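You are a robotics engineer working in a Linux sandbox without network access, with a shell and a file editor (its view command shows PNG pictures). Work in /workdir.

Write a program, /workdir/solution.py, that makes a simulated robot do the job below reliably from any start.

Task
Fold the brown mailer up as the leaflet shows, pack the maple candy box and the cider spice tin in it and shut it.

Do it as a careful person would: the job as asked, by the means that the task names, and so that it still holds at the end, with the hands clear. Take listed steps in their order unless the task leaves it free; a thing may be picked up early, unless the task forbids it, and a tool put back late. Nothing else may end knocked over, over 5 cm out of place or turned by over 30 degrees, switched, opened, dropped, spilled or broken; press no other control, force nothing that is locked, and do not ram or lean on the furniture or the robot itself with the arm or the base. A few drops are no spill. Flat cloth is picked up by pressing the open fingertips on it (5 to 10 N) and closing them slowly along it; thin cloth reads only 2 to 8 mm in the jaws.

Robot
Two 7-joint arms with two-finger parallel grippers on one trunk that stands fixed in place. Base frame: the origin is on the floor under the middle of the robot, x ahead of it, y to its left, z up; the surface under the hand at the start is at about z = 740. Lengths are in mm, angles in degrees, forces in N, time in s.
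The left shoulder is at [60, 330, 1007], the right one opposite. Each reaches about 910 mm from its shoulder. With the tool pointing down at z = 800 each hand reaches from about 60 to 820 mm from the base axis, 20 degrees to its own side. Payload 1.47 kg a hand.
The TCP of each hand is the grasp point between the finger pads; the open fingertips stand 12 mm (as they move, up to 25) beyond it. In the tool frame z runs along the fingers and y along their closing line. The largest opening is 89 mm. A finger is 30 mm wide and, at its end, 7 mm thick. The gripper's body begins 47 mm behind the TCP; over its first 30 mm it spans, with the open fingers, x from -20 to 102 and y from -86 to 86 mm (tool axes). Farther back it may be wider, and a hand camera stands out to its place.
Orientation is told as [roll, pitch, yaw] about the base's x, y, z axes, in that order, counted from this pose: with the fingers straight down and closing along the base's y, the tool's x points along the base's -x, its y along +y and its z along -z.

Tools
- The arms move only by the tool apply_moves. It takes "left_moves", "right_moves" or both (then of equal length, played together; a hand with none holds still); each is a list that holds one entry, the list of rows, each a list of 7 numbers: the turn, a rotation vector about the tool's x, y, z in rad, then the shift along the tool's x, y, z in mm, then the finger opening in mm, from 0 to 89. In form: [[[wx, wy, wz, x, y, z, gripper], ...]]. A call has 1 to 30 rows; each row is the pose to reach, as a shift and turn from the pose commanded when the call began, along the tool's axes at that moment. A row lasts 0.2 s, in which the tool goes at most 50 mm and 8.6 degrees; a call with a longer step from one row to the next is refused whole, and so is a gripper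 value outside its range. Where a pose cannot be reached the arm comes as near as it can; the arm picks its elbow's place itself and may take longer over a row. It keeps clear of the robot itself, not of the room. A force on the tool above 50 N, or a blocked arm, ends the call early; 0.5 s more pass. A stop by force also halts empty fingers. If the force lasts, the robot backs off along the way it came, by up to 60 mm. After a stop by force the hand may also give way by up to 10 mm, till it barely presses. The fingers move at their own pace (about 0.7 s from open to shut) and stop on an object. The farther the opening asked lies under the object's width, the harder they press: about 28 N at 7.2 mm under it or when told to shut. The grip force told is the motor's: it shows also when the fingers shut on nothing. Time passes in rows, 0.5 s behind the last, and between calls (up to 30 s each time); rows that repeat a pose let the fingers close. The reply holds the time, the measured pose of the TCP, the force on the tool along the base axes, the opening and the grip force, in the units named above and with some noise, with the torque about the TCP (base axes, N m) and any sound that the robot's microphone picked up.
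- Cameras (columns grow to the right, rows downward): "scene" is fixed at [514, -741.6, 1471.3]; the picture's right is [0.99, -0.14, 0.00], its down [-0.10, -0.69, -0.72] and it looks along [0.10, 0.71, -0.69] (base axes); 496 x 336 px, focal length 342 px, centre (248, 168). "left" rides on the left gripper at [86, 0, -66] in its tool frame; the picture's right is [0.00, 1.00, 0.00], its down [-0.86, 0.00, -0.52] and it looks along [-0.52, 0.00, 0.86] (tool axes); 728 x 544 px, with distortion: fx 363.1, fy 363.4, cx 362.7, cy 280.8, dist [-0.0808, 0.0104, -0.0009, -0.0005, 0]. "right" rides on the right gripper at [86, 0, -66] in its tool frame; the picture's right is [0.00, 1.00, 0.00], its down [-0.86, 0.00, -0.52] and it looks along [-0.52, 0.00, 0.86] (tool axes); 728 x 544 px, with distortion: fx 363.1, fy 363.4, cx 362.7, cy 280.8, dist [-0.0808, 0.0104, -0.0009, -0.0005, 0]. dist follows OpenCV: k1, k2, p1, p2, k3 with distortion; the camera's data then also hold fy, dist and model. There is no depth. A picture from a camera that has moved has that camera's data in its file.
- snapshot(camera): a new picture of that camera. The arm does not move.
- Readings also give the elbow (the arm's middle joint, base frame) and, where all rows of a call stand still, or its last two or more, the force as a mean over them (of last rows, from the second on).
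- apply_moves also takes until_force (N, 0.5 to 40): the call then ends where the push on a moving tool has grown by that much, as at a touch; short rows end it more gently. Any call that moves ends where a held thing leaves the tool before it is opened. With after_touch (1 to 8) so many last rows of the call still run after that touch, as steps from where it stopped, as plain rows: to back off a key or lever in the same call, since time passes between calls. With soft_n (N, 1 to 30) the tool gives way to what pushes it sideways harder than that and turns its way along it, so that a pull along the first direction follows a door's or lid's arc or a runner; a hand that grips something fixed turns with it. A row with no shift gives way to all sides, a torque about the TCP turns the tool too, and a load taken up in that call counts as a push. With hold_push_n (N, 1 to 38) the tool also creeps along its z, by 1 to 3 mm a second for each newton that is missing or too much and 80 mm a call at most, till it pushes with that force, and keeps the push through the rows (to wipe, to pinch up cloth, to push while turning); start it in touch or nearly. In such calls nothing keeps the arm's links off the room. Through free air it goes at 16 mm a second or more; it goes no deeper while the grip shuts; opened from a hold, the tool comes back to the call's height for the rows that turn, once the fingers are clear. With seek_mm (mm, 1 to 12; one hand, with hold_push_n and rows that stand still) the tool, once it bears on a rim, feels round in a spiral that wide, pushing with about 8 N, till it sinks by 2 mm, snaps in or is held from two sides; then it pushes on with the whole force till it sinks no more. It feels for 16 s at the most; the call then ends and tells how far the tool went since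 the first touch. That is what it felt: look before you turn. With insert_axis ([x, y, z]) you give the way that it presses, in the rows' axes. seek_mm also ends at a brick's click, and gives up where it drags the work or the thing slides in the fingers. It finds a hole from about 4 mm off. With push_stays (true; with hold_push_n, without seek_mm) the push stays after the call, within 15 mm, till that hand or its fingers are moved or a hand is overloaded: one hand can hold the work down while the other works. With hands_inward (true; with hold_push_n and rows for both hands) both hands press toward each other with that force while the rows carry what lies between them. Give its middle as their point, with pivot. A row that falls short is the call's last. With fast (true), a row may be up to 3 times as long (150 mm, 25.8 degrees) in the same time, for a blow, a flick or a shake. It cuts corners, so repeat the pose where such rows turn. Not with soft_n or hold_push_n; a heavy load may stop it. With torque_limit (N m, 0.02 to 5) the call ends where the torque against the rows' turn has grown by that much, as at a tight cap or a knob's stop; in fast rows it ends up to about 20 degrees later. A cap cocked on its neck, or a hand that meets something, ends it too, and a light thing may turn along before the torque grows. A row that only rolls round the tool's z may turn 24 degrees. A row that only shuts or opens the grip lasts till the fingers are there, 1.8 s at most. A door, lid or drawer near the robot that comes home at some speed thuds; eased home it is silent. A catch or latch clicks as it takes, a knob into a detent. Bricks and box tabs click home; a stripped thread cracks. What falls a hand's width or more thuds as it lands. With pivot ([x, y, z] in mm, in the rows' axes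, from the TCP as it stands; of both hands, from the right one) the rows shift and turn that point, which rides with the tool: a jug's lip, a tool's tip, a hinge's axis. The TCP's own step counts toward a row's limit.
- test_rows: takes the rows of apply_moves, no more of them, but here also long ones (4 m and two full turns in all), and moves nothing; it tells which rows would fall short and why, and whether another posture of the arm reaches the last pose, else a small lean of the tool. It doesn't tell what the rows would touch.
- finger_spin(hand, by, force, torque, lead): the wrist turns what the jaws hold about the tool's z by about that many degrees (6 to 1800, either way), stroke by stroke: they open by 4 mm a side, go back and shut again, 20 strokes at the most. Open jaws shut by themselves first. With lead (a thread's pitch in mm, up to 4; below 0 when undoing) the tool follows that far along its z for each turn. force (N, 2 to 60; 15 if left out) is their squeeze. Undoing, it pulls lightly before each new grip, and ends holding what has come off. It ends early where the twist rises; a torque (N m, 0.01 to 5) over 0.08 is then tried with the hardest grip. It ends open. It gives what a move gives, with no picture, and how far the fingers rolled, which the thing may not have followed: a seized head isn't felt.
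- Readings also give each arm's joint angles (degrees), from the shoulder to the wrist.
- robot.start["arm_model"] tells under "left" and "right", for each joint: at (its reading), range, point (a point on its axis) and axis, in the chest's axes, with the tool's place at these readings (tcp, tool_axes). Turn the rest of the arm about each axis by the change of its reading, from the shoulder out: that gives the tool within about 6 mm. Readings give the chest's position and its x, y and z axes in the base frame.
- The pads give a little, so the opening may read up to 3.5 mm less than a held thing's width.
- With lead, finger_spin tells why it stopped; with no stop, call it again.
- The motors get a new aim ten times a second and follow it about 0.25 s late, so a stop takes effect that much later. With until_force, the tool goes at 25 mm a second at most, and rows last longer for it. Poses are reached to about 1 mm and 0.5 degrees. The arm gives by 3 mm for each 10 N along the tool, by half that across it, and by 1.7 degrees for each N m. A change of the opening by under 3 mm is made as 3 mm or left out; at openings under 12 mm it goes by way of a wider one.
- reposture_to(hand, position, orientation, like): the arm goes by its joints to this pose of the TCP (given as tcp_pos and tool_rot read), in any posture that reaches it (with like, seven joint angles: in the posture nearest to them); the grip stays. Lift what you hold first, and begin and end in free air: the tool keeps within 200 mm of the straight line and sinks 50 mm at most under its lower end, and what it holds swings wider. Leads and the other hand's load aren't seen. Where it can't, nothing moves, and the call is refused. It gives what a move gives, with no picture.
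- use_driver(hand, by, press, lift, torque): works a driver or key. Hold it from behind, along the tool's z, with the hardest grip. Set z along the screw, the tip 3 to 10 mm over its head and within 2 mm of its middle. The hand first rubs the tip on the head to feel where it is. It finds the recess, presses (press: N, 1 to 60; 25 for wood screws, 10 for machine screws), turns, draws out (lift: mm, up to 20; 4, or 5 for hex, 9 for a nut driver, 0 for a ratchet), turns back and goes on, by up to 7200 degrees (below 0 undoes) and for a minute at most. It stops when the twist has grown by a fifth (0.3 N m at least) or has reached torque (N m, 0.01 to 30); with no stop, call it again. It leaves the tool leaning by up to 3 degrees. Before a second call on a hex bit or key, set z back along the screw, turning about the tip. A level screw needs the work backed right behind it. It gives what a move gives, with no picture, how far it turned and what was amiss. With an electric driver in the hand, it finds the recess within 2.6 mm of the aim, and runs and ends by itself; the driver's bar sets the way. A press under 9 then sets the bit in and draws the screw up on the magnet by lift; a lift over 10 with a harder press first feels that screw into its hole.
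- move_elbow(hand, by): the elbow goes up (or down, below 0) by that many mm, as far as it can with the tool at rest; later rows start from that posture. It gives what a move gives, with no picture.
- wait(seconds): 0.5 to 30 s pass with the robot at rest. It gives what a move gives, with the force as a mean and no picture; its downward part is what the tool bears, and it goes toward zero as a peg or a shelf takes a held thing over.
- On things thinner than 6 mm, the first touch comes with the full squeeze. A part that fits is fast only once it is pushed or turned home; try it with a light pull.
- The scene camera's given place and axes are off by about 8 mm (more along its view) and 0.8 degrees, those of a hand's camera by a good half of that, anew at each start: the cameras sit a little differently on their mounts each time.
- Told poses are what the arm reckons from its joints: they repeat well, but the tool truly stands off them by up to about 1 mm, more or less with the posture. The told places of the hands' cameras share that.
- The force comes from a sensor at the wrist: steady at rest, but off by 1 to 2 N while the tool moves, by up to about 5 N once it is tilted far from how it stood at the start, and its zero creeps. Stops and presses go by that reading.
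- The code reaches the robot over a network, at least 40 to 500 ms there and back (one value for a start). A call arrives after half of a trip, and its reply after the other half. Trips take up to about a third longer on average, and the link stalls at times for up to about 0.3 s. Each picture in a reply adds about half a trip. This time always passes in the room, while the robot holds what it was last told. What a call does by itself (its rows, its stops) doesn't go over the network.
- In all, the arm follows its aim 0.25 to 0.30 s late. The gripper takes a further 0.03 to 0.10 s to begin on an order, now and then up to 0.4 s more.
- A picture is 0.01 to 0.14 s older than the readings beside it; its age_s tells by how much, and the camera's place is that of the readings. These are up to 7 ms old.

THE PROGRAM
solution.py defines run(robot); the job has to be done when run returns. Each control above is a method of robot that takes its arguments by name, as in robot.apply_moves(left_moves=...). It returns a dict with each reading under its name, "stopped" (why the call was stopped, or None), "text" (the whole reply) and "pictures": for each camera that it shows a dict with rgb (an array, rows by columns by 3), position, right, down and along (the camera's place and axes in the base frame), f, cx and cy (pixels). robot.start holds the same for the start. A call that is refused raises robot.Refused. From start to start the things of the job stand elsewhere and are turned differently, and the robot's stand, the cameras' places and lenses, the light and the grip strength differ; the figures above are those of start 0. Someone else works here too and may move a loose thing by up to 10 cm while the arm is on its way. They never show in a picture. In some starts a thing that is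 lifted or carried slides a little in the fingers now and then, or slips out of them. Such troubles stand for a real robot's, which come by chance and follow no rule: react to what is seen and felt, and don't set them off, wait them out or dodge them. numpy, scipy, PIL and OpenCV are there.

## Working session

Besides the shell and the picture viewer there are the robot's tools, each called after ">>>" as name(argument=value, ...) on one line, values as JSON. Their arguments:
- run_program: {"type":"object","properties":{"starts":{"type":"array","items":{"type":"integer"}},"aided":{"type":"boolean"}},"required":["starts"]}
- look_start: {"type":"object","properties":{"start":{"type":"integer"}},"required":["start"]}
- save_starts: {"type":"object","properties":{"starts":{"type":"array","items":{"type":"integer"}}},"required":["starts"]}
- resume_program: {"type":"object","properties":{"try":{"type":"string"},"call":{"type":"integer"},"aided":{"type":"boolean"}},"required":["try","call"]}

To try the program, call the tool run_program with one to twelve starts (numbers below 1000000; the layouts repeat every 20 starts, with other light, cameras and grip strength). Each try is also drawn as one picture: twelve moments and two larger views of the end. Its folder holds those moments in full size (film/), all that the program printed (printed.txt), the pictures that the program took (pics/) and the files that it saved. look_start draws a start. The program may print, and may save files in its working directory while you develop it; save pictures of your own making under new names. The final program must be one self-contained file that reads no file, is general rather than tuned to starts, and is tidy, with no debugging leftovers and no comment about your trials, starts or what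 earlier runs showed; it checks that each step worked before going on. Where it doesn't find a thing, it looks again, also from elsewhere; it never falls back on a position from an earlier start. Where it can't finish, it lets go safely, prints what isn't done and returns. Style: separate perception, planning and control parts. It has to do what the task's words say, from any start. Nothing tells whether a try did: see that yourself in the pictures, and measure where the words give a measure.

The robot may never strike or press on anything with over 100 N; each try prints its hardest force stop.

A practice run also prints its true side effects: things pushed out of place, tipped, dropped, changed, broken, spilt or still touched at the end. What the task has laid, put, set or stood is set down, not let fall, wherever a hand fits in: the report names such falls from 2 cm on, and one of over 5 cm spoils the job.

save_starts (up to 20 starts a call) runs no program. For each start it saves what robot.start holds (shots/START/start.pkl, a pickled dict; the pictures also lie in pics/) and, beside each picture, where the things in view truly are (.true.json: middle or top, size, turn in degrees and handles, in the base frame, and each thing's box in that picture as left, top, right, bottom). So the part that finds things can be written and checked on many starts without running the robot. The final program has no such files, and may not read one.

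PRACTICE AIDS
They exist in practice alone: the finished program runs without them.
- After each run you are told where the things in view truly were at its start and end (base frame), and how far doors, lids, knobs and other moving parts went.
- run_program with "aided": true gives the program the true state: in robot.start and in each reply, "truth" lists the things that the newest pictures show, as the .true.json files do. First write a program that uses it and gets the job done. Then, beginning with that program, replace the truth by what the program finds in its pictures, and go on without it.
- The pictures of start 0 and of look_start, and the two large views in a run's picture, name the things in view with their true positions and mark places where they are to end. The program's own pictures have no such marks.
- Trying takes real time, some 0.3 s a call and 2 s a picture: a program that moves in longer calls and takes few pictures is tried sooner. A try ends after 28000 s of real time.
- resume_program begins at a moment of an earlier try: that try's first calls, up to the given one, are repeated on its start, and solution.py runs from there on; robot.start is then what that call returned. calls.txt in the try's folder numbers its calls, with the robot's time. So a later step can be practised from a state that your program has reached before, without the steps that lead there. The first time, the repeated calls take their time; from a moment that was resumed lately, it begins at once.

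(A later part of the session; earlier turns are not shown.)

>>> run_program(starts=[110,111,112,113,114,115,116,117,118,119,120,126])

```text
start 110: the program ran to its end; ended at 745 s after 323 calls; force stops 0; side effects: none; picture: runs/053_start110/film.png
truly, at the start (base frame, mm): brown mailer middle [592.0, -94.0, 741.0], turned -56.0 degrees; maple candy box middle [598.0, 295.0, 748.0], turned -13.0 degrees; brown mailer inside top [595.0, -92.0, 743.0], turned -56.0 degrees; cider spice tin middle [593.0, -410.0, 748.0], turned -14.0 degrees; brown mailer left inner wall middle [485.0, 66.0, 741.0], turned to 0.0 degrees (shut 90.0, open 0.0); brown mailer left wall top middle [503.0, 40.0, 741.0], turned to 0.0 degrees (shut 90.0, open 0.0); brown mailer left front ear middle [458.0, -41.0, 741.0], turned to -0.0 degrees (shut 90.0, open 0.0); brown mailer left outer wall middle [521.0, 12.0, 741.0], turned to -0.0 degrees (shut 90.0, open 0.0); brown mailer front wall middle [523.0, -140.0, 741.0], turned to 0.0 degrees (shut 90.0, open 0.0); brown mailer right front ear middle [589.0, -239.0, 741.0], turned to -0.0 degrees (shut 90.0, open 0.0); brown mailer left back ear middle [595.0, 50.0, 741.0], turned to 0.0 degrees (shut 90.0, open 0.0); brown mailer left lid wing middle [670.0, 88.0, 741.0], turned to 0.0 degrees (shut 90.0, open 0.0); brown mailer right outer wall middle [663.0, -201.0, 741.0], turned to -0.0 degrees (shut 90.0, open 0.0)
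truly, at the end (base frame, mm): brown mailer middle [516.0, -19.0, 741.0], turned -91.0 degrees; brown mailer right wall top middle [514.0, -115.0, 801.0], turned to 88.3 degrees (shut 90.0, open 0.0); brown mailer left wall top middle [517.0, 76.0, 801.0], turned to 86.9 degrees (shut 90.0, open 0.0); brown mailer right lid wing middle [514.0, -104.0, 778.0], turned to 97.3 degrees (shut 90.0, open 0.0); brown mailer left lid wing middle [517.0, 65.0, 778.0], turned to 96.9 degrees (shut 90.0, open 0.0); brown mailer right outer wall middle [514.0, -118.0, 771.0], turned to 89.5 degrees (shut 90.0, open 0.0); brown mailer left outer wall middle [517.0, 79.0, 771.0], turned to 89.5 degrees (shut 90.0, open 0.0); brown mailer left inner wall middle [517.0, 72.0, 772.0], turned to 92.4 degrees (shut 90.0, open 0.0); brown mailer right inner wall middle [514.0, -111.0, 772.0], turned to 91.0 degrees (shut 90.0, open 0.0); brown mailer right front ear middle [483.0, -114.0, 770.0], turned to 89.5 degrees (shut 90.0, open 0.0); brown mailer left front ear middle [487.0, 76.0, 770.0], turned to 89.5 degrees (shut 90.0, open 0.0); brown mailer lid middle [516.0, -19.0, 800.0], turned to 89.8 degrees (shut 90.0, open 0.0); brown mailer tuck flap middle [464.0, -19.0, 773.0], turned to 89.8 degrees (shut 90.0, open 0.0); brown mailer front wall middle [461.0, -19.0, 771.0], turned to 89.2 degrees (shut 90.0, open 0.0); brown mailer back wall middle [569.0, -20.0, 771.0], turned to 91.1 degrees (shut 90.0, open 0.0)
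truly, parts that move: brown mailer left inner wall turns from 90 (shut) to 0 (open) degrees: 0 at the start, 0 to 98.4 on the way, 92.4 at the end; brown mailer left wall top turns from 90 (shut) to 0 (open) degrees: 0 at the start, 0 to 98.6 on the way, 86.9 at the end; brown mailer left front ear turns from 90 (shut) to 0 (open) degrees: -0 at the start, -0 to 155.2 on the way, 89.5 at the end; brown mailer left outer wall turns from 90 (shut) to 0 (open) degrees: -0 at the start, -0 to 89.8 on the way, 89.5 at the end; brown mailer front wall turns from 90 (shut) to 0 (open) degrees: 0 at the start, -1 to 131.6 on the way, 89.2 at the end; brown mailer right front ear turns from 90 (shut) to 0 (open) degrees: -0 at the start, -0.2 to 163 on the way, 89.5 at the end; brown mailer left back ear turns from 90 (shut) to 0 (open) degrees: 0 at the start, 0 to 149.9 on the way, 89.5 at the end; brown mailer left lid wing turns from 90 (shut) to 0 (open) degrees: 0 at the start, 0 to 162.7 on the way, 96.9 at the end
The mailer is folded, packed and shut.

start 111: the program ran to its end; ended at 654 s after 320 calls; force stops 0; side effects: none; picture: runs/053_start111/film.png
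truly, at the start (base frame, mm): brown mailer middle [565.0, 42.0, 741.0], turned -81.0 degrees; maple candy box middle [577.0, 441.0, 748.0], turned 62.0 degrees; brown mailer inside top [569.0, 43.0, 743.0], turned -81.0 degrees; cider spice tin middle [552.0, -243.0, 748.0], turned -71.0 degrees; brown mailer right inner wall middle [597.0, -149.0, 741.0], turned to 0.0 degrees (shut 90.0, open 0.0); brown mailer right wall top middle [591.0, -117.0, 741.0], turned to 0.0 degrees (shut 90.0, open 0.0); brown mailer left inner wall middle [533.0, 232.0, 741.0], turned to 0.0 degrees (shut 90.0, open 0.0); brown mailer right outer wall middle [586.0, -84.0, 741.0], turned to -0.0 degrees (shut 90.0, open 0.0); brown mailer left wall top middle [538.0, 201.0, 741.0], turned to 0.0 degrees (shut 90.0, open 0.0); brown mailer right front ear middle [503.0, -89.0, 741.0], turned to -0.0 degrees (shut 90.0, open 0.0); brown mailer left outer wall middle [544.0, 168.0, 741.0], turned to -0.0 degrees (shut 90.0, open 0.0); brown mailer left back ear middle [626.0, 172.0, 741.0], turned to 0.0 degrees (shut 90.0, open 0.0); brown mailer right back ear middle [665.0, -62.0, 741.0], turned to 0.0 degrees (shut 90.0, open 0.0); brown mailer left lid wing middle [711.0, 176.0, 741.0], turned to 0.0 degrees (shut 90.0, open 0.0); brown mailer left front ear middle [464.0, 145.0, 741.0], turned to -0.0 degrees (shut 90.0, open 0.0); brown mailer right lid wing middle [746.0, -38.0, 741.0], turned to 0.0 degrees (shut 90.0, open 0.0)
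truly, at the end (base frame, mm): brown mailer middle [468.0, -19.0, 741.0], turned -90.0 degrees; brown mailer right wall top middle [467.0, -114.0, 800.0], turned to 90.7 degrees (shut 90.0, open 0.0); brown mailer left wall top middle [468.0, 76.0, 801.0], turned to 89.5 degrees (shut 90.0, open 0.0); brown mailer right lid wing middle [468.0, -104.0, 777.0], turned to 94.5 degrees (shut 90.0, open 0.0); brown mailer left lid wing middle [469.0, 65.0, 778.0], turned to 97.1 degrees (shut 90.0, open 0.0); brown mailer right outer wall middle [467.0, -117.0, 771.0], turned to 89.5 degrees (shut 90.0, open 0.0); brown mailer left outer wall middle [468.0, 80.0, 771.0], turned to 89.5 degrees (shut 90.0, open 0.0); brown mailer right inner wall middle [467.0, -110.0, 771.0], turned to 88.6 degrees (shut 90.0, open 0.0); brown mailer left inner wall middle [468.0, 73.0, 772.0], turned to 89.8 degrees (shut 90.0, open 0.0); brown mailer right front ear middle [437.0, -114.0, 770.0], turned to 89.5 degrees (shut 90.0, open 0.0); brown mailer left front ear middle [438.0, 76.0, 770.0], turned to 89.5 degrees (shut 90.0, open 0.0); brown mailer lid middle [468.0, -19.0, 799.0], turned to 90.6 degrees (shut 90.0, open 0.0); brown mailer tuck flap middle [417.0, -19.0, 771.0], turned to 89.0 degrees (shut 90.0, open 0.0); brown mailer front wall middle [414.0, -19.0, 771.0], turned to 89.2 degrees (shut 90.0, open 0.0); brown mailer back wall middle [521.0, -19.0, 771.0], turned to 91.1 degrees (shut 90.0, open 0.0)
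truly, parts that move: brown mailer right inner wall turns from 90 (shut) to 0 (open) degrees: 0 at the start, 0 to 99.8 on the way, 88.6 at the end; brown mailer right wall top turns from 90 (shut) to 0 (open) degrees: 0 at the start, 0 to 98 on the way, 90.7 at the end; brown mailer left inner wall turns from 90 (shut) to 0 (open) degrees: 0 at the start, 0 to 98.9 on the way, 89.8 at the end; brown mailer right outer wall turns from 90 (shut) to 0 (open) degrees: -0 at the start, -0 to 90.4 on the way, 89.5 at the end; brown mailer left wall top turns from 90 (shut) to 0 (open) degrees: 0 at the start, 0 to 98.6 on the way, 89.5 at the end; brown mailer right front ear turns from 90 (shut) to 0 (open) degrees: -0 at the start, -0.2 to 154.4 on the way, 89.5 at the end; brown mailer left outer wall turns from 90 (shut) to 0 (open) degrees: -0 at the start, -0 to 90.4 on the way, 89.5 at the end; brown mailer left back ear turns from 90 (shut) to 0 (open) degrees: 0 at the start, 0 to 154.4 on the way, 89.5 at the end
The mailer is folded, packed and shut.

start 112: the program ran to its end; ended at 653 s after 310 calls; force stops 0; side effects: none; picture: runs/053_start112/film.png
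truly, at the start (base frame, mm): brown mailer middle [558.0, -71.0, 741.0], turned -72.0 degrees; maple candy box middle [517.0, 299.0, 748.0], turned 71.0 degrees; brown mailer inside top [561.0, -70.0, 743.0], turned -72.0 degrees; cider spice tin middle [580.0, -377.0, 748.0], turned 109.0 degrees; brown mailer left inner wall middle [497.0, 113.0, 741.0], turned to 0.0 degrees (shut 90.0, open 0.0); brown mailer left wall top middle [507.0, 82.0, 741.0], turned to 0.0 degrees (shut 90.0, open 0.0); brown mailer left outer wall middle [518.0, 51.0, 741.0], turned to -0.0 degrees (shut 90.0, open 0.0); brown mailer left front ear middle [443.0, 16.0, 741.0], turned to -0.0 degrees (shut 90.0, open 0.0); brown mailer left back ear middle [599.0, 68.0, 741.0], turned to 0.0 degrees (shut 90.0, open 0.0); brown mailer right front ear middle [517.0, -209.0, 741.0], turned to -0.0 degrees (shut 90.0, open 0.0); brown mailer front wall middle [479.0, -97.0, 741.0], turned to 0.0 degrees (shut 90.0, open 0.0); brown mailer left lid wing middle [681.0, 84.0, 741.0], turned to 0.0 degrees (shut 90.0, open 0.0); brown mailer back wall middle [637.0, -45.0, 741.0], turned to -0.0 degrees (shut 90.0, open 0.0); brown mailer right outer wall middle [598.0, -192.0, 741.0], turned to -0.0 degrees (shut 90.0, open 0.0); brown mailer right wall top middle [608.0, -224.0, 741.0], turned to 0.0 degrees (shut 90.0, open 0.0); brown mailer right inner wall middle [618.0, -254.0, 741.0], turned to 0.0 degrees (shut 90.0, open 0.0)
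truly, at the end (base frame, mm): brown mailer middle [467.0, -19.0, 741.0], turned -91.0 degrees; brown mailer right wall top middle [465.0, -114.0, 800.0], turned to 92.1 degrees (shut 90.0, open 0.0); brown mailer left wall top middle [468.0, 76.0, 801.0], turned to 89.8 degrees (shut 90.0, open 0.0); brown mailer right lid wing middle [466.0, -104.0, 777.0], turned to 95.9 degrees (shut 90.0, open 0.0); brown mailer right outer wall middle [465.0, -118.0, 771.0], turned to 89.5 degrees (shut 90.0, open 0.0); brown mailer left lid wing middle [469.0, 66.0, 777.0], turned to 95.8 degrees (shut 90.0, open 0.0); brown mailer left outer wall middle [468.0, 79.0, 771.0], turned to 89.5 degrees (shut 90.0, open 0.0); brown mailer right inner wall middle [465.0, -111.0, 771.0], turned to 87.2 degrees (shut 90.0, open 0.0); brown mailer right front ear middle [435.0, -114.0, 770.0], turned to 89.5 degrees (shut 90.0, open 0.0); brown mailer left inner wall middle [468.0, 72.0, 772.0], turned to 89.5 degrees (shut 90.0, open 0.0); brown mailer left front ear middle [437.0, 76.0, 770.0], turned to 89.5 degrees (shut 90.0, open 0.0); brown mailer lid middle [467.0, -19.0, 798.0], turned to 91.2 degrees (shut 90.0, open 0.0); brown mailer tuck flap middle [415.0, -18.0, 770.0], turned to 88.3 degrees (shut 90.0, open 0.0); brown mailer front wall middle [412.0, -18.0, 771.0], turned to 89.2 degrees (shut 90.0, open 0.0); brown mailer back wall middle [520.0, -20.0, 771.0], turned to 91.1 degrees (shut 90.0, open 0.0)
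truly, parts that move: brown mailer left inner wall turns from 90 (shut) to 0 (open) degrees: 0 at the start, 0 to 98.9 on the way, 89.5 at the end; brown mailer left wall top turns from 90 (shut) to 0 (open) degrees: 0 at the start, 0 to 98.4 on the way, 89.8 at the end; brown mailer left outer wall turns from 90 (shut) to 0 (open) degrees: -0 at the start, -0 to 89.8 on the way, 89.5 at the end; brown mailer left front ear turns from 90 (shut) to 0 (open) degrees: -0 at the start, -0 to 156.9 on the way, 89.5 at the end; brown mailer left back ear turns from 90 (shut) to 0 (open) degrees: 0 at the start, 0 to 149.7 on the way, 89.5 at the end; brown mailer right front ear turns from 90 (shut) to 0 (open) degrees: -0 at the start, -0 to 160.6 on the way, 89.5 at the end; brown mailer front wall turns from 90 (shut) to 0 (open) degrees: 0 at the start, -1.2 to 132.9 on the way, 89.2 at the end; brown mailer left lid wing turns from 90 (shut) to 0 (open) degrees: 0 at the start, 0 to 164.1 on the way, 95.8 at the end
The mailer is folded, packed and shut.

start 113: the program ran to its end; ended at 637 s after 322 calls; force stops 0; side effects: none; picture: runs/053_start113/film.png
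truly, at the start (base frame, mm): brown mailer middle [548.0, -69.0, 741.0], turned -119.0 degrees; maple candy box middle [586.0, 233.0, 748.0], turned 72.0 degrees; brown mailer inside top [552.0, -71.0, 743.0], turned -119.0 degrees; cider spice tin middle [558.0, -439.0, 748.0], turned -82.0 degrees; brown mailer right inner wall middle [455.0, -238.0, 741.0], turned to 0.0 degrees (shut 90.0, open 0.0); brown mailer right wall top middle [470.0, -210.0, 741.0], turned to 0.0 degrees (shut 90.0, open 0.0); brown mailer right outer wall middle [486.0, -181.0, 741.0], turned to -0.0 degrees (shut 90.0, open 0.0); brown mailer right back ear middle [563.0, -213.0, 741.0], turned to 0.0 degrees (shut 90.0, open 0.0); brown mailer right lid wing middle [641.0, -245.0, 741.0], turned to 0.0 degrees (shut 90.0, open 0.0); brown mailer right front ear middle [419.0, -133.0, 741.0], turned to -0.0 degrees (shut 90.0, open 0.0); brown mailer front wall middle [476.0, -29.0, 741.0], turned to 0.0 degrees (shut 90.0, open 0.0); brown mailer left front ear middle [534.0, 75.0, 741.0], turned to -0.0 degrees (shut 90.0, open 0.0); brown mailer back wall middle [622.0, -110.0, 741.0], turned to -0.0 degrees (shut 90.0, open 0.0); brown mailer lid middle [693.0, -149.0, 741.0], turned to -0.0 degrees (shut 90.0, open 0.0); brown mailer left outer wall middle [611.0, 43.0, 741.0], turned to -0.0 degrees (shut 90.0, open 0.0); brown mailer left wall top middle [626.0, 72.0, 741.0], turned to 0.0 degrees (shut 90.0, open 0.0)
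truly, at the end (base frame, mm): brown mailer middle [465.0, -19.0, 741.0], turned -91.0 degrees; brown mailer left wall top middle [467.0, 76.0, 801.0], turned to 88.5 degrees (shut 90.0, open 0.0); brown mailer right wall top middle [463.0, -115.0, 801.0], turned to 89.4 degrees (shut 90.0, open 0.0); brown mailer left lid wing middle [466.0, 65.0, 779.0], turned to 97.7 degrees (shut 90.0, open 0.0); brown mailer right lid wing middle [463.0, -104.0, 779.0], turned to 97.3 degrees (shut 90.0, open 0.0); brown mailer left outer wall middle [467.0, 79.0, 771.0], turned to 89.5 degrees (shut 90.0, open 0.0); brown mailer right outer wall middle [463.0, -118.0, 771.0], turned to 89.5 degrees (shut 90.0, open 0.0); brown mailer left inner wall middle [466.0, 72.0, 772.0], turned to 90.8 degrees (shut 90.0, open 0.0); brown mailer right inner wall middle [463.0, -111.0, 772.0], turned to 89.9 degrees (shut 90.0, open 0.0); brown mailer left front ear middle [436.0, 76.0, 770.0], turned to 89.5 degrees (shut 90.0, open 0.0); brown mailer right front ear middle [432.0, -114.0, 770.0], turned to 89.5 degrees (shut 90.0, open 0.0); brown mailer lid middle [465.0, -19.0, 800.0], turned to 89.2 degrees (shut 90.0, open 0.0); brown mailer tuck flap middle [413.0, -18.0, 774.0], turned to 90.4 degrees (shut 90.0, open 0.0); brown mailer front wall middle [410.0, -18.0, 771.0], turned to 89.2 degrees (shut 90.0, open 0.0); brown mailer back wall middle [518.0, -20.0, 771.0], turned to 91.1 degrees (shut 90.0, open 0.0)
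truly, parts that move: brown mailer right inner wall turns from 90 (shut) to 0 (open) degrees: 0 at the start, 0 to 99.6 on the way, 89.9 at the end; brown mailer right wall top turns from 90 (shut) to 0 (open) degrees: 0 at the start, 0 to 98.5 on the way, 89.4 at the end; brown mailer right outer wall turns from 90 (shut) to 0 (open) degrees: -0 at the start, -0 to 90.4 on the way, 89.5 at the end; brown mailer right back ear turns from 90 (shut) to 0 (open) degrees: 0 at the start, 0 to 152.8 on the way, 89.5 at the end; brown mailer right lid wing turns from 90 (shut) to 0 (open) degrees: 0 at the start, 0 to 163.5 on the way, 97.3 at the end; brown mailer right front ear turns from 90 (shut) to 0 (open) degrees: -0 at the start, -0.3 to 162.5 on the way, 89.5 at the end; brown mailer front wall turns from 90 (shut) to 0 (open) degrees: 0 at the start, -1.1 to 134.3 on the way, 89.2 at the end; brown mailer left front ear turns from 90 (shut) to 0 (open) degrees: -0 at the start, -0.3 to 159 on the way, 89.5 at the end
The mailer is folded, packed and shut.

start 114: the program ran to its end; ended at 667 s after 316 calls; force stops 0; side effects: none; picture: runs/053_start114/film.png
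truly, at the start (base frame, mm): brown mailer middle [599.0, 40.0, 741.0], turned -78.0 degrees; maple candy box middle [619.0, 353.0, 748.0], turned -48.0 degrees; brown mailer inside top [603.0, 41.0, 743.0], turned -78.0 degrees; cider spice tin middle [581.0, -337.0, 748.0], turned 55.0 degrees; brown mailer left inner wall middle [560.0, 229.0, 741.0], turned to 0.0 degrees (shut 90.0, open 0.0); brown mailer left wall top middle [567.0, 198.0, 741.0], turned to 0.0 degrees (shut 90.0, open 0.0); brown mailer left back ear middle [656.0, 173.0, 741.0], turned to 0.0 degrees (shut 90.0, open 0.0); brown mailer left outer wall middle [573.0, 166.0, 741.0], turned to -0.0 degrees (shut 90.0, open 0.0); brown mailer right front ear middle [542.0, -93.0, 741.0], turned to -0.0 degrees (shut 90.0, open 0.0); brown mailer left lid wing middle [740.0, 180.0, 741.0], turned to 0.0 degrees (shut 90.0, open 0.0); brown mailer left front ear middle [495.0, 140.0, 741.0], turned to -0.0 degrees (shut 90.0, open 0.0); brown mailer back wall middle [681.0, 57.0, 741.0], turned to -0.0 degrees (shut 90.0, open 0.0); brown mailer front wall middle [517.0, 23.0, 741.0], turned to 0.0 degrees (shut 90.0, open 0.0); brown mailer right wall top middle [631.0, -117.0, 741.0], turned to 0.0 degrees (shut 90.0, open 0.0); brown mailer right outer wall middle [625.0, -85.0, 741.0], turned to -0.0 degrees (shut 90.0, open 0.0); brown mailer right inner wall middle [638.0, -149.0, 741.0], turned to 0.0 degrees (shut 90.0, open 0.0)
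truly, at the end (base frame, mm): brown mailer middle [514.0, -20.0, 741.0], turned -91.0 degrees; brown mailer right wall top middle [512.0, -115.0, 801.0], turned to 89.4 degrees (shut 90.0, open 0.0); brown mailer left wall top middle [515.0, 76.0, 801.0], turned to 89.2 degrees (shut 90.0, open 0.0); brown mailer right lid wing middle [512.0, -103.0, 780.0], turned to 99.4 degrees (shut 90.0, open 0.0); brown mailer left lid wing middle [515.0, 65.0, 780.0], turned to 97.4 degrees (shut 90.0, open 0.0); brown mailer right outer wall middle [512.0, -118.0, 771.0], turned to 89.5 degrees (shut 90.0, open 0.0); brown mailer left outer wall middle [515.0, 79.0, 771.0], turned to 89.5 degrees (shut 90.0, open 0.0); brown mailer right inner wall middle [512.0, -111.0, 772.0], turned to 89.9 degrees (shut 90.0, open 0.0); brown mailer left inner wall middle [515.0, 72.0, 772.0], turned to 90.1 degrees (shut 90.0, open 0.0); brown mailer right front ear middle [482.0, -114.0, 770.0], turned to 89.5 degrees (shut 90.0, open 0.0); brown mailer left front ear middle [485.0, 76.0, 770.0], turned to 89.5 degrees (shut 90.0, open 0.0); brown mailer lid middle [514.0, -20.0, 801.0], turned to 88.1 degrees (shut 90.0, open 0.0); brown mailer tuck flap middle [462.0, -19.0, 776.0], turned to 91.5 degrees (shut 90.0, open 0.0); brown mailer front wall middle [459.0, -19.0, 771.0], turned to 89.2 degrees (shut 90.0, open 0.0); brown mailer back wall middle [567.0, -20.0, 771.0], turned to 91.1 degrees (shut 90.0, open 0.0)
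truly, parts that move: brown mailer left inner wall turns from 90 (shut) to 0 (open) degrees: 0 at the start, 0 to 98.9 on the way, 90.1 at the end; brown mailer left wall top turns from 90 (shut) to 0 (open) degrees: 0 at the start, 0 to 98.3 on the way, 89.2 at the end; brown mailer left back ear turns from 90 (shut) to 0 (open) degrees: 0 at the start, 0 to 155.1 on the way, 89.5 at the end; brown mailer left outer wall turns from 90 (shut) to 0 (open) degrees: -0 at the start, -0 to 89.6 on the way, 89.5 at the end; brown mailer right front ear turns from 90 (shut) to 0 (open) degrees: -0 at the start, -0 to 162.3 on the way, 89.5 at the end; brown mailer left lid wing turns from 90 (shut) to 0 (open) degrees: 0 at the start, 0 to 163.6 on the way, 97.4 at the end; brown mailer left front ear turns from 90 (shut) to 0 (open) degrees: -0 at the start, -0 to 158.3 on the way, 89.5 at the end; brown mailer back wall turns from 90 (shut) to 0 (open) degrees: -0 at the start, -0.3 to 128.7 on the way, 91.1 at the end
The mailer is folded, packed and shut.

start 115: the program ran to its end; ended at 652 s after 315 calls; force stops 0; side effects: none; picture: runs/053_start115/film.png
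truly, at the start (base frame, mm): brown mailer middle [574.0, -158.0, 741.0], turned -111.0 degrees; maple candy box middle [567.0, 209.0, 748.0], turned -8.0 degrees; brown mailer inside top [578.0, -159.0, 743.0], turned -111.0 degrees; cider spice tin middle [578.0, -422.0, 748.0], turned 72.0 degrees; brown mailer right inner wall middle [504.0, -337.0, 741.0], turned to 0.0 degrees (shut 90.0, open 0.0); brown mailer right wall top middle [515.0, -307.0, 741.0], turned to 0.0 degrees (shut 90.0, open 0.0); brown mailer right front ear middle [454.0, -238.0, 741.0], turned to -0.0 degrees (shut 90.0, open 0.0); brown mailer right outer wall middle [527.0, -277.0, 741.0], turned to -0.0 degrees (shut 90.0, open 0.0); brown mailer right back ear middle [607.0, -298.0, 741.0], turned to 0.0 degrees (shut 90.0, open 0.0); brown mailer front wall middle [497.0, -127.0, 741.0], turned to 0.0 degrees (shut 90.0, open 0.0); brown mailer left front ear middle [541.0, -17.0, 741.0], turned to -0.0 degrees (shut 90.0, open 0.0); brown mailer right lid wing middle [689.0, -320.0, 741.0], turned to 0.0 degrees (shut 90.0, open 0.0); brown mailer back wall middle [652.0, -188.0, 741.0], turned to -0.0 degrees (shut 90.0, open 0.0); brown mailer lid middle [728.0, -218.0, 741.0], turned to -0.0 degrees (shut 90.0, open 0.0); brown mailer left outer wall middle [621.0, -39.0, 741.0], turned to -0.0 degrees (shut 90.0, open 0.0); brown mailer left wall top middle [633.0, -8.0, 741.0], turned to 0.0 degrees (shut 90.0, open 0.0)
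truly, at the end (base frame, mm): brown mailer middle [517.0, -20.0, 741.0], turned -90.0 degrees; brown mailer right wall top middle [516.0, -115.0, 801.0], turned to 87.6 degrees (shut 90.0, open 0.0); brown mailer left wall top middle [517.0, 75.0, 801.0], turned to 84.5 degrees (shut 90.0, open 0.0); brown mailer right lid wing middle [517.0, -104.0, 777.0], turned to 97.0 degrees (shut 90.0, open 0.0); brown mailer left lid wing middle [518.0, 64.0, 777.0], turned to 99.3 degrees (shut 90.0, open 0.0); brown mailer right outer wall middle [516.0, -118.0, 771.0], turned to 89.5 degrees (shut 90.0, open 0.0); brown mailer left outer wall middle [517.0, 79.0, 771.0], turned to 89.5 degrees (shut 90.0, open 0.0); brown mailer right inner wall middle [516.0, -111.0, 772.0], turned to 91.7 degrees (shut 90.0, open 0.0); brown mailer left inner wall middle [517.0, 72.0, 772.0], turned to 94.8 degrees (shut 90.0, open 0.0); brown mailer right front ear middle [485.0, -115.0, 770.0], turned to 89.5 degrees (shut 90.0, open 0.0); brown mailer left front ear middle [486.0, 75.0, 770.0], turned to 89.5 degrees (shut 90.0, open 0.0); brown mailer lid middle [517.0, -20.0, 799.0], turned to 90.9 degrees (shut 90.0, open 0.0); brown mailer tuck flap middle [465.0, -20.0, 771.0], turned to 88.7 degrees (shut 90.0, open 0.0); brown mailer front wall middle [462.0, -20.0, 771.0], turned to 89.2 degrees (shut 90.0, open 0.0); brown mailer back wall middle [570.0, -20.0, 771.0], turned to 91.1 degrees (shut 90.0, open 0.0)
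truly, parts that move: brown mailer right inner wall turns from 90 (shut) to 0 (open) degrees: 0 at the start, 0 to 100.4 on the way, 91.7 at the end; brown mailer right wall top turns from 90 (shut) to 0 (open) degrees: 0 at the start, 0 to 97.8 on the way, 87.6 at the end; brown mailer right front ear turns from 90 (shut) to 0 (open) degrees: -0 at the start, -0 to 162.5 on the way, 89.5 at the end; brown mailer right outer wall turns from 90 (shut) to 0 (open) degrees: -0 at the start, -0 to 90.5 on the way, 89.5 at the end; brown mailer right back ear turns from 90 (shut) to 0 (open) degrees: 0 at the start, 0 to 151.4 on the way, 89.5 at the end; brown mailer front wall turns from 90 (shut) to 0 (open) degrees: 0 at the start, -1.1 to 131.2 on the way, 89.2 at the end; brown mailer left front ear turns from 90 (shut) to 0 (open) degrees: -0 at the start, -0 to 156.3 on the way, 89.5 at the end; brown mailer right lid wing turns from 90 (shut) to 0 (open) degrees: 0 at the start, 0 to 163.3 on the way, 97 at the end
The mailer is folded, packed and shut.

start 116: the program ran to its end; ended at 821 s after 335 calls; force stops 0; side effects: none; picture: runs/053_start116/film.png
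truly, at the start (base frame, mm): brown mailer middle [597.0, -83.0, 741.0], turned -61.0 degrees; maple candy box middle [608.0, 353.0, 748.0], turned -21.0 degrees; brown mailer inside top [600.0, -81.0, 743.0], turned -61.0 degrees; cider spice tin middle [622.0, -337.0, 748.0], turned 140.0 degrees; brown mailer left inner wall middle [502.0, 86.0, 741.0], turned to 0.0 degrees (shut 90.0, open 0.0); brown mailer left wall top middle [518.0, 58.0, 741.0], turned to 0.0 degrees (shut 90.0, open 0.0); brown mailer left front ear middle [467.0, -19.0, 741.0], turned to -0.0 degrees (shut 90.0, open 0.0); brown mailer left outer wall middle [534.0, 29.0, 741.0], turned to -0.0 degrees (shut 90.0, open 0.0); brown mailer left back ear middle [610.0, 61.0, 741.0], turned to 0.0 degrees (shut 90.0, open 0.0); brown mailer front wall middle [524.0, -123.0, 741.0], turned to 0.0 degrees (shut 90.0, open 0.0); brown mailer left lid wing middle [688.0, 93.0, 741.0], turned to 0.0 degrees (shut 90.0, open 0.0)
truly, at the end (base frame, mm): brown mailer middle [514.0, -18.0, 741.0], turned -91.0 degrees; brown mailer right wall top middle [513.0, -113.0, 801.0], turned to 88.7 degrees (shut 90.0, open 0.0); brown mailer left wall top middle [516.0, 77.0, 801.0], turned to 88.4 degrees (shut 90.0, open 0.0); brown mailer left lid wing middle [516.0, 66.0, 778.0], turned to 97.1 degrees (shut 90.0, open 0.0); brown mailer right lid wing middle [513.0, -102.0, 778.0], turned to 98.3 degrees (shut 90.0, open 0.0); brown mailer left outer wall middle [516.0, 80.0, 771.0], turned to 89.5 degrees (shut 90.0, open 0.0); brown mailer right outer wall middle [513.0, -117.0, 771.0], turned to 89.5 degrees (shut 90.0, open 0.0); brown mailer left inner wall middle [516.0, 73.0, 772.0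], turned to 90.9 degrees (shut 90.0, open 0.0); brown mailer right inner wall middle [513.0, -110.0, 772.0], turned to 90.6 degrees (shut 90.0, open 0.0); brown mailer right front ear middle [482.0, -113.0, 770.0], turned to 89.5 degrees (shut 90.0, open 0.0); brown mailer left front ear middle [485.0, 77.0, 770.0], turned to 89.5 degrees (shut 90.0, open 0.0); brown mailer lid middle [515.0, -18.0, 800.0], turned to 89.9 degrees (shut 90.0, open 0.0); brown mailer tuck flap middle [463.0, -17.0, 772.0], turned to 89.6 degrees (shut 90.0, open 0.0); brown mailer front wall middle [460.0, -17.0, 771.0], turned to 89.2 degrees (shut 90.0, open 0.0); brown mailer back wall middle [568.0, -19.0, 771.0], turned to 91.1 degrees (shut 90.0, open 0.0)
truly, parts that move: brown mailer left inner wall turns from 90 (shut) to 0 (open) degrees: 0 at the start, 0 to 98.7 on the way, 90.9 at the end; brown mailer left wall top turns from 90 (shut) to 0 (open) degrees: 0 at the start, 0 to 98.1 on the way, 88.4 at the end; brown mailer left front ear turns from 90 (shut) to 0 (open) degrees: -0 at the start, -0 to 158.3 on the way, 89.5 at the end; brown mailer left outer wall turns from 90 (shut) to 0 (open) degrees: -0 at the start, -0 to 89.7 on the way, 89.5 at the end; brown mailer left back ear turns from 90 (shut) to 0 (open) degrees: 0 at the start, 0 to 153.4 on the way, 89.5 at the end; brown mailer front wall turns from 90 (shut) to 0 (open) degrees: 0 at the start, -0.9 to 132.2 on the way, 89.2 at the end; brown mailer left lid wing turns from 90 (shut) to 0 (open) degrees: 0 at the start, 0 to 162.9 on the way, 97.1 at the end; brown mailer back wall turns from 90 (shut) to 0 (open) degrees: -0 at the start, -0.2 to 128.9 on the way, 91.1 at the end
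The mailer is folded, packed and shut.

start 117: the program ran to its end; ended at 726 s after 328 calls; force stops 0; side effects: none; picture: runs/053_start117/film.png
truly, at the start (base frame, mm): brown mailer middle [573.0, -84.0, 741.0], turned -117.0 degrees; maple candy box middle [619.0, 282.0, 748.0], turned 65.0 degrees; brown mailer inside top [577.0, -86.0, 743.0], turned -117.0 degrees; cider spice tin middle [621.0, -367.0, 748.0], turned -32.0 degrees; brown mailer right inner wall middle [485.0, -256.0, 741.0], turned to 0.0 degrees (shut 90.0, open 0.0); brown mailer right wall top middle [500.0, -227.0, 741.0], turned to 0.0 degrees (shut 90.0, open 0.0); brown mailer right front ear middle [446.0, -152.0, 741.0], turned to -0.0 degrees (shut 90.0, open 0.0); brown mailer right outer wall middle [515.0, -198.0, 741.0], turned to -0.0 degrees (shut 90.0, open 0.0); brown mailer left front ear middle [555.0, 59.0, 741.0], turned to -0.0 degrees (shut 90.0, open 0.0); brown mailer right back ear middle [592.0, -227.0, 741.0], turned to 0.0 degrees (shut 90.0, open 0.0); brown mailer front wall middle [499.0, -46.0, 741.0], turned to 0.0 degrees (shut 90.0, open 0.0); brown mailer left wall top middle [647.0, 59.0, 741.0], turned to 0.0 degrees (shut 90.0, open 0.0); brown mailer left outer wall middle [632.0, 30.0, 741.0], turned to -0.0 degrees (shut 90.0, open 0.0); brown mailer left inner wall middle [662.0, 88.0, 741.0], turned to 0.0 degrees (shut 90.0, open 0.0); brown mailer right lid wing middle [671.0, -257.0, 741.0], turned to 0.0 degrees (shut 90.0, open 0.0); brown mailer back wall middle [648.0, -122.0, 741.0], turned to -0.0 degrees (shut 90.0, open 0.0)
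truly, at the end (base frame, mm): brown mailer middle [515.0, -18.0, 741.0], turned -91.0 degrees; brown mailer right wall top middle [514.0, -113.0, 801.0], turned to 89.3 degrees (shut 90.0, open 0.0); brown mailer left wall top middle [517.0, 78.0, 801.0], turned to 87.1 degrees (shut 90.0, open 0.0); brown mailer right lid wing middle [515.0, -102.0, 777.0], turned to 96.4 degrees (shut 90.0, open 0.0); brown mailer left lid wing middle [517.0, 67.0, 777.0], turned to 96.4 degrees (shut 90.0, open 0.0); brown mailer right outer wall middle [514.0, -116.0, 771.0], turned to 89.5 degrees (shut 90.0, open 0.0); brown mailer left outer wall middle [517.0, 81.0, 771.0], turned to 89.5 degrees (shut 90.0, open 0.0); brown mailer right inner wall middle [514.0, -109.0, 772.0], turned to 90.0 degrees (shut 90.0, open 0.0); brown mailer left inner wall middle [517.0, 74.0, 772.0], turned to 92.2 degrees (shut 90.0, open 0.0); brown mailer right front ear middle [483.0, -112.0, 770.0], turned to 89.5 degrees (shut 90.0, open 0.0); brown mailer left front ear middle [486.0, 78.0, 770.0], turned to 89.5 degrees (shut 90.0, open 0.0); brown mailer lid middle [516.0, -18.0, 799.0], turned to 91.0 degrees (shut 90.0, open 0.0); brown mailer tuck flap middle [464.0, -17.0, 771.0], turned to 88.6 degrees (shut 90.0, open 0.0); brown mailer front wall middle [461.0, -17.0, 771.0], turned to 89.2 degrees (shut 90.0, open 0.0); brown mailer back wall middle [569.0, -18.0, 771.0], turned to 91.1 degrees (shut 90.0, open 0.0)
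truly, parts that move: brown mailer right inner wall turns from 90 (shut) to 0 (open) degrees: 0 at the start, 0 to 98.9 on the way, 90 at the end; brown mailer right wall top turns from 90 (shut) to 0 (open) degrees: 0 at the start, 0 to 97.9 on the way, 89.3 at the end; brown mailer right front ear turns from 90 (shut) to 0 (open) degrees: -0 at the start, -0 to 160.6 on the way, 89.5 at the end; brown mailer right outer wall turns from 90 (shut) to 0 (open) degrees: -0 at the start, -0 to 90.5 on the way, 89.5 at the end; brown mailer left front ear turns from 90 (shut) to 0 (open) degrees: -0 at the start, -0 to 154.5 on the way, 89.5 at the end; brown mailer right back ear turns from 90 (shut) to 0 (open) degrees: 0 at the start, 0 to 152.4 on the way, 89.5 at the end; brown mailer front wall turns from 90 (shut) to 0 (open) degrees: 0 at the start, -1.1 to 130.7 on the way, 89.2 at the end; brown mailer left wall top turns from 90 (shut) to 0 (open) degrees: 0 at the start, 0 to 98.3 on the way, 87.1 at the end
The mailer is folded, packed and shut.

start 118: the program ran to its end; ended at 693 s after 314 calls; force stops 0; side effects: none; picture: runs/053_start118/film.png
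truly, at the start (base frame, mm): brown mailer middle [586.0, -135.0, 741.0], turned -76.0 degrees; maple candy box middle [630.0, 198.0, 748.0], turned -168.0 degrees; brown mailer inside top [589.0, -134.0, 743.0], turned -76.0 degrees; cider spice tin middle [625.0, -420.0, 748.0], turned -109.0 degrees; brown mailer right front ear middle [534.0, -270.0, 741.0], turned to -0.0 degrees (shut 90.0, open 0.0); brown mailer front wall middle [505.0, -155.0, 741.0], turned to 0.0 degrees (shut 90.0, open 0.0); brown mailer right outer wall middle [616.0, -259.0, 741.0], turned to -0.0 degrees (shut 90.0, open 0.0); brown mailer right wall top middle [624.0, -291.0, 741.0], turned to 0.0 degrees (shut 90.0, open 0.0); brown mailer right inner wall middle [632.0, -322.0, 741.0], turned to 0.0 degrees (shut 90.0, open 0.0); brown mailer left inner wall middle [539.0, 53.0, 741.0], turned to 0.0 degrees (shut 90.0, open 0.0); brown mailer right back ear middle [694.0, -230.0, 741.0], turned to 0.0 degrees (shut 90.0, open 0.0); brown mailer left wall top middle [547.0, 21.0, 741.0], turned to 0.0 degrees (shut 90.0, open 0.0); brown mailer left front ear middle [477.0, -39.0, 741.0], turned to -0.0 degrees (shut 90.0, open 0.0); brown mailer left outer wall middle [555.0, -10.0, 741.0], turned to -0.0 degrees (shut 90.0, open 0.0); brown mailer back wall middle [667.0, -115.0, 741.0], turned to -0.0 degrees (shut 90.0, open 0.0); brown mailer left back ear middle [637.0, 0.0, 741.0], turned to 0.0 degrees (shut 90.0, open 0.0)
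truly, at the end (base frame, mm): brown mailer middle [515.0, -19.0, 741.0], turned -91.0 degrees; brown mailer left wall top middle [516.0, 76.0, 801.0], turned to 86.0 degrees (shut 90.0, open 0.0); brown mailer right wall top middle [514.0, -115.0, 801.0], turned to 87.0 degrees (shut 90.0, open 0.0); brown mailer left lid wing middle [517.0, 65.0, 777.0], turned to 96.4 degrees (shut 90.0, open 0.0); brown mailer right lid wing middle [515.0, -104.0, 777.0], turned to 96.4 degrees (shut 90.0, open 0.0); brown mailer left outer wall middle [516.0, 79.0, 771.0], turned to 89.5 degrees (shut 90.0, open 0.0); brown mailer right outer wall middle [514.0, -118.0, 771.0], turned to 89.5 degrees (shut 90.0, open 0.0); brown mailer left inner wall middle [516.0, 72.0, 772.0], turned to 93.2 degrees (shut 90.0, open 0.0); brown mailer right inner wall middle [514.0, -111.0, 772.0], turned to 92.3 degrees (shut 90.0, open 0.0); brown mailer left front ear middle [485.0, 76.0, 770.0], turned to 89.5 degrees (shut 90.0, open 0.0); brown mailer right front ear middle [483.0, -114.0, 770.0], turned to 89.5 degrees (shut 90.0, open 0.0); brown mailer lid middle [515.0, -19.0, 798.0], turned to 91.2 degrees (shut 90.0, open 0.0); brown mailer tuck flap middle [464.0, -19.0, 770.0], turned to 88.3 degrees (shut 90.0, open 0.0); brown mailer front wall middle [461.0, -19.0, 771.0], turned to 89.2 degrees (shut 90.0, open 0.0); brown mailer back wall middle [568.0, -20.0, 771.0], turned to 91.1 degrees (shut 90.0, open 0.0)
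truly, parts that move: brown mailer right front ear turns from 90 (shut) to 0 (open) degrees: -0 at the start, -0.2 to 163.2 on the way, 89.5 at the end; brown mailer front wall turns from 90 (shut) to 0 (open) degrees: 0 at the start, -1.1 to 132.2 on the way, 89.2 at the end; brown mailer right outer wall turns from 90 (shut) to 0 (open) degrees: -0 at the start, -0 to 90.5 on the way, 89.5 at the end; brown mailer right wall top turns from 90 (shut) to 0 (open) degrees: 0 at the start, 0 to 95.6 on the way, 87 at the end; brown mailer right inner wall turns from 90 (shut) to 0 (open) degrees: 0 at the start, 0 to 103.8 on the way, 92.3 at the end; brown mailer left inner wall turns from 90 (shut) to 0 (open) degrees: 0 at the start, 0 to 99.1 on the way, 93.2 at the end; brown mailer right back ear turns from 90 (shut) to 0 (open) degrees: 0 at the start, 0 to 151.2 on the way, 89.5 at the end; brown mailer left wall top turns from 90 (shut) to 0 (open) degrees: 0 at the start, 0 to 98 on the way, 86 at the end
The mailer is folded, packed and shut.

start 119: the program ran to its end; ended at 696 s after 322 calls; force stops 0; side effects: none; picture: runs/053_start119/film.png
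truly, at the start (base frame, mm): brown mailer middle [547.0, -119.0, 741.0], turned -103.0 degrees; maple candy box middle [527.0, 227.0, 748.0], turned 145.0 degrees; brown mailer inside top [551.0, -120.0, 743.0], turned -103.0 degrees; cider spice tin middle [549.0, -375.0, 748.0], turned -167.0 degrees; brown mailer right inner wall middle [505.0, -307.0, 741.0], turned to 0.0 degrees (shut 90.0, open 0.0); brown mailer right wall top middle [512.0, -276.0, 741.0], turned to 0.0 degrees (shut 90.0, open 0.0); brown mailer right outer wall middle [519.0, -244.0, 741.0], turned to -0.0 degrees (shut 90.0, open 0.0); brown mailer right front ear middle [441.0, -217.0, 741.0], turned to -0.0 degrees (shut 90.0, open 0.0); brown mailer right back ear middle [602.0, -252.0, 741.0], turned to 0.0 degrees (shut 90.0, open 0.0); brown mailer left front ear middle [493.0, 15.0, 741.0], turned to -0.0 degrees (shut 90.0, open 0.0); brown mailer right lid wing middle [686.0, -261.0, 741.0], turned to 0.0 degrees (shut 90.0, open 0.0); brown mailer left inner wall middle [589.0, 70.0, 741.0], turned to 0.0 degrees (shut 90.0, open 0.0); brown mailer left wall top middle [582.0, 38.0, 741.0], turned to 0.0 degrees (shut 90.0, open 0.0); brown mailer left outer wall middle [575.0, 6.0, 741.0], turned to -0.0 degrees (shut 90.0, open 0.0); brown mailer front wall middle [466.0, -101.0, 741.0], turned to 0.0 degrees (shut 90.0, open 0.0); brown mailer back wall middle [629.0, -137.0, 741.0], turned to -0.0 degrees (shut 90.0, open 0.0)
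truly, at the end (base frame, mm): brown mailer middle [466.0, -19.0, 741.0], turned -91.0 degrees; brown mailer right wall top middle [464.0, -114.0, 801.0], turned to 89.6 degrees (shut 90.0, open 0.0); brown mailer left wall top middle [467.0, 76.0, 801.0], turned to 87.9 degrees (shut 90.0, open 0.0); brown mailer right lid wing middle [464.0, -104.0, 779.0], turned to 96.7 degrees (shut 90.0, open 0.0); brown mailer left lid wing middle [467.0, 65.0, 779.0], turned to 96.6 degrees (shut 90.0, open 0.0); brown mailer left outer wall middle [467.0, 79.0, 771.0], turned to 89.5 degrees (shut 90.0, open 0.0); brown mailer right outer wall middle [464.0, -118.0, 771.0], turned to 89.5 degrees (shut 90.0, open 0.0); brown mailer left inner wall middle [467.0, 72.0, 772.0], turned to 91.4 degrees (shut 90.0, open 0.0); brown mailer right inner wall middle [464.0, -111.0, 772.0], turned to 89.7 degrees (shut 90.0, open 0.0); brown mailer right front ear middle [434.0, -114.0, 770.0], turned to 89.5 degrees (shut 90.0, open 0.0); brown mailer left front ear middle [437.0, 76.0, 770.0], turned to 89.5 degrees (shut 90.0, open 0.0); brown mailer lid middle [466.0, -19.0, 800.0], turned to 89.4 degrees (shut 90.0, open 0.0); brown mailer tuck flap middle [414.0, -18.0, 774.0], turned to 90.2 degrees (shut 90.0, open 0.0); brown mailer front wall middle [411.0, -18.0, 771.0], turned to 89.2 degrees (shut 90.0, open 0.0); brown mailer back wall middle [519.0, -20.0, 771.0], turned to 91.1 degrees (shut 90.0, open 0.0)
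truly, parts that move: brown mailer right inner wall turns from 90 (shut) to 0 (open) degrees: 0 at the start, 0 to 99.2 on the way, 89.7 at the end; brown mailer right wall top turns from 90 (shut) to 0 (open) degrees: 0 at the start, 0 to 97.9 on the way, 89.6 at the end; brown mailer right outer wall turns from 90 (shut) to 0 (open) degrees: -0 at the start, -0 to 90.5 on the way, 89.5 at the end; brown mailer right front ear turns from 90 (shut) to 0 (open) degrees: -0 at the start, -0 to 164.1 on the way, 89.5 at the end; brown mailer right back ear turns from 90 (shut) to 0 (open) degrees: 0 at the start, 0 to 150.6 on the way, 89.5 at the end; brown mailer left front ear turns from 90 (shut) to 0 (open) degrees: -0 at the start, -0 to 158.3 on the way, 89.5 at the end; brown mailer right lid wing turns from 90 (shut) to 0 (open) degrees: 0 at the start, 0 to 163.9 on the way, 96.7 at the end; brown mailer left inner wall turns from 90 (shut) to 0 (open) degrees: 0 at the start, 0 to 98.5 on the way, 91.4 at the end
The mailer is folded, packed and shut.

start 120: the program ran to its end; ended at 717 s after 312 calls; force stops 0; side effects: none; picture: runs/053_start120/film.png
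truly, at the start (base frame, mm): brown mailer middle [600.0, -109.0, 741.0], turned -91.0 degrees; maple candy box middle [568.0, 284.0, 748.0], turned -34.0 degrees; brown mailer inside top [604.0, -109.0, 743.0], turned -91.0 degrees; cider spice tin middle [582.0, -384.0, 748.0], turned -41.0 degrees; brown mailer right front ear middle [516.0, -226.0, 741.0], turned to -0.0 degrees (shut 90.0, open 0.0); brown mailer left front ear middle [520.0, 11.0, 741.0], turned to -0.0 degrees (shut 90.0, open 0.0); brown mailer left inner wall middle [604.0, 84.0, 741.0], turned to 0.0 degrees (shut 90.0, open 0.0); brown mailer front wall middle [517.0, -108.0, 741.0], turned to 0.0 degrees (shut 90.0, open 0.0); brown mailer left wall top middle [603.0, 52.0, 741.0], turned to 0.0 degrees (shut 90.0, open 0.0); brown mailer left outer wall middle [603.0, 19.0, 741.0], turned to -0.0 degrees (shut 90.0, open 0.0); brown mailer right outer wall middle [598.0, -237.0, 741.0], turned to -0.0 degrees (shut 90.0, open 0.0); brown mailer right wall top middle [597.0, -270.0, 741.0], turned to 0.0 degrees (shut 90.0, open 0.0); brown mailer right inner wall middle [597.0, -302.0, 741.0], turned to 0.0 degrees (shut 90.0, open 0.0); brown mailer left back ear middle [685.0, 8.0, 741.0], turned to 0.0 degrees (shut 90.0, open 0.0); brown mailer right back ear middle [680.0, -229.0, 741.0], turned to 0.0 degrees (shut 90.0, open 0.0)
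truly, at the end (base frame, mm): brown mailer middle [517.0, -19.0, 741.0], turned -90.0 degrees; brown mailer left wall top middle [517.0, 77.0, 801.0], turned to 89.7 degrees (shut 90.0, open 0.0); brown mailer right wall top middle [516.0, -114.0, 801.0], turned to 90.3 degrees (shut 90.0, open 0.0); brown mailer left lid wing middle [518.0, 66.0, 777.0], turned to 97.2 degrees (shut 90.0, open 0.0); brown mailer right lid wing middle [517.0, -103.0, 777.0], turned to 97.0 degrees (shut 90.0, open 0.0); brown mailer left outer wall middle [517.0, 80.0, 771.0], turned to 89.5 degrees (shut 90.0, open 0.0); brown mailer right outer wall middle [516.0, -117.0, 771.0], turned to 89.5 degrees (shut 90.0, open 0.0); brown mailer left inner wall middle [517.0, 73.0, 772.0], turned to 89.7 degrees (shut 90.0, open 0.0); brown mailer right inner wall middle [516.0, -110.0, 771.0], turned to 89.0 degrees (shut 90.0, open 0.0); brown mailer left front ear middle [486.0, 77.0, 770.0], turned to 89.5 degrees (shut 90.0, open 0.0); brown mailer right front ear middle [486.0, -114.0, 770.0], turned to 89.5 degrees (shut 90.0, open 0.0); brown mailer lid middle [517.0, -19.0, 799.0], turned to 90.9 degrees (shut 90.0, open 0.0); brown mailer tuck flap middle [465.0, -18.0, 771.0], turned to 88.6 degrees (shut 90.0, open 0.0); brown mailer front wall middle [462.0, -18.0, 771.0], turned to 89.2 degrees (shut 90.0, open 0.0); brown mailer back wall middle [570.0, -19.0, 771.0], turned to 91.1 degrees (shut 90.0, open 0.0)
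truly, parts that move: brown mailer right front ear turns from 90 (shut) to 0 (open) degrees: -0 at the start, -0 to 161.8 on the way, 89.5 at the end; brown mailer left front ear turns from 90 (shut) to 0 (open) degrees: -0 at the start, -0 to 157.5 on the way, 89.5 at the end; brown mailer left inner wall turns from 90 (shut) to 0 (open) degrees: 0 at the start, 0 to 98.9 on the way, 89.7 at the end; brown mailer front wall turns from 90 (shut) to 0 (open) degrees: 0 at the start, -1 to 131 on the way, 89.2 at the end; brown mailer left wall top turns from 90 (shut) to 0 (open) degrees: 0 at the start, 0 to 98.1 on the way, 89.7 at the end; brown mailer left outer wall turns from 90 (shut) to 0 (open) degrees: -0 at the start, -0 to 89.9 on the way, 89.5 at the end; brown mailer right outer wall turns from 90 (shut) to 0 (open) degrees: -0 at the start, -0 to 90.5 on the way, 89.5 at the end; brown mailer right wall top turns from 90 (shut) to 0 (open) degrees: 0 at the start, 0 to 97.8 on the way, 90.3 at the end
The mailer is folded, packed and shut.

start 126: the program ran to its end; ended at 742 s after 336 calls; force stops 0; side effects: none; picture: runs/053_start126/film.png
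truly, at the start (base frame, mm): brown mailer middle [594.0, -68.0, 741.0], turned -80.0 degrees; maple candy box middle [563.0, 291.0, 748.0], turned -156.0 degrees; brown mailer inside top [598.0, -67.0, 743.0], turned -80.0 degrees; cider spice tin middle [605.0, -324.0, 748.0], turned 19.0 degrees; brown mailer right front ear middle [534.0, -200.0, 741.0], turned to -0.0 degrees (shut 90.0, open 0.0); brown mailer front wall middle [512.0, -83.0, 741.0], turned to 0.0 degrees (shut 90.0, open 0.0); brown mailer right wall top middle [623.0, -226.0, 741.0], turned to 0.0 degrees (shut 90.0, open 0.0); brown mailer right outer wall middle [617.0, -194.0, 741.0], turned to -0.0 degrees (shut 90.0, open 0.0); brown mailer right inner wall middle [629.0, -258.0, 741.0], turned to 0.0 degrees (shut 90.0, open 0.0); brown mailer left inner wall middle [559.0, 122.0, 741.0], turned to 0.0 degrees (shut 90.0, open 0.0); brown mailer left front ear middle [492.0, 34.0, 741.0], turned to -0.0 degrees (shut 90.0, open 0.0); brown mailer left wall top middle [565.0, 90.0, 741.0], turned to 0.0 degrees (shut 90.0, open 0.0); brown mailer left outer wall middle [571.0, 58.0, 741.0], turned to -0.0 degrees (shut 90.0, open 0.0); brown mailer right back ear middle [696.0, -170.0, 741.0], turned to 0.0 degrees (shut 90.0, open 0.0); brown mailer left back ear middle [653.0, 63.0, 741.0], turned to 0.0 degrees (shut 90.0, open 0.0); brown mailer back wall middle [676.0, -53.0, 741.0], turned to -0.0 degrees (shut 90.0, open 0.0)
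truly, at the end (base frame, mm): brown mailer middle [519.0, -18.0, 741.0], turned -91.0 degrees; brown mailer right wall top middle [518.0, -113.0, 801.0], turned to 88.1 degrees (shut 90.0, open 0.0); brown mailer left wall top middle [519.0, 78.0, 801.0], turned to 87.7 degrees (shut 90.0, open 0.0); brown mailer right lid wing middle [518.0, -102.0, 777.0], turned to 96.5 degrees (shut 90.0, open 0.0); brown mailer left lid wing middle [520.0, 67.0, 777.0], turned to 96.5 degrees (shut 90.0, open 0.0); brown mailer right outer wall middle [518.0, -116.0, 771.0], turned to 89.5 degrees (shut 90.0, open 0.0); brown mailer left outer wall middle [519.0, 81.0, 771.0], turned to 89.5 degrees (shut 90.0, open 0.0); brown mailer right inner wall middle [518.0, -109.0, 772.0], turned to 91.2 degrees (shut 90.0, open 0.0); brown mailer left inner wall middle [519.0, 74.0, 772.0], turned to 91.6 degrees (shut 90.0, open 0.0); brown mailer left front ear middle [489.0, 78.0, 770.0], turned to 89.5 degrees (shut 90.0, open 0.0); brown mailer right front ear middle [487.0, -112.0, 770.0], turned to 89.5 degrees (shut 90.0, open 0.0); brown mailer lid middle [519.0, -18.0, 799.0], turned to 90.8 degrees (shut 90.0, open 0.0); brown mailer tuck flap middle [467.0, -17.0, 771.0], turned to 88.8 degrees (shut 90.0, open 0.0); brown mailer front wall middle [464.0, -17.0, 771.0], turned to 89.2 degrees (shut 90.0, open 0.0); brown mailer back wall middle [572.0, -18.0, 771.0], turned to 91.1 degrees (shut 90.0, open 0.0)
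truly, parts that move: brown mailer right front ear turns from 90 (shut) to 0 (open) degrees: -0 at the start, -0 to 161.7 on the way, 89.5 at the end; brown mailer front wall turns from 90 (shut) to 0 (open) degrees: 0 at the start, -1.2 to 130.3 on the way, 89.2 at the end; brown mailer right wall top turns from 90 (shut) to 0 (open) degrees: 0 at the start, 0 to 97.8 on the way, 88.1 at the end; brown mailer right outer wall turns from 90 (shut) to 0 (open) degrees: -0 at the start, -0 to 90.4 on the way, 89.5 at the end; brown mailer right inner wall turns from 90 (shut) to 0 (open) degrees: 0 at the start, 0 to 100.3 on the way, 91.2 at the end; brown mailer left inner wall turns from 90 (shut) to 0 (open) degrees: 0 at the start, 0 to 98.8 on the way, 91.6 at the end; brown mailer left front ear turns from 90 (shut) to 0 (open) degrees: -0 at the start, -0 to 157.1 on the way, 89.5 at the end; brown mailer left wall top turns from 90 (shut) to 0 (open) degrees: 0 at the start, 0 to 98 on the way, 87.7 at the end
The mailer is folded, packed and shut.
```

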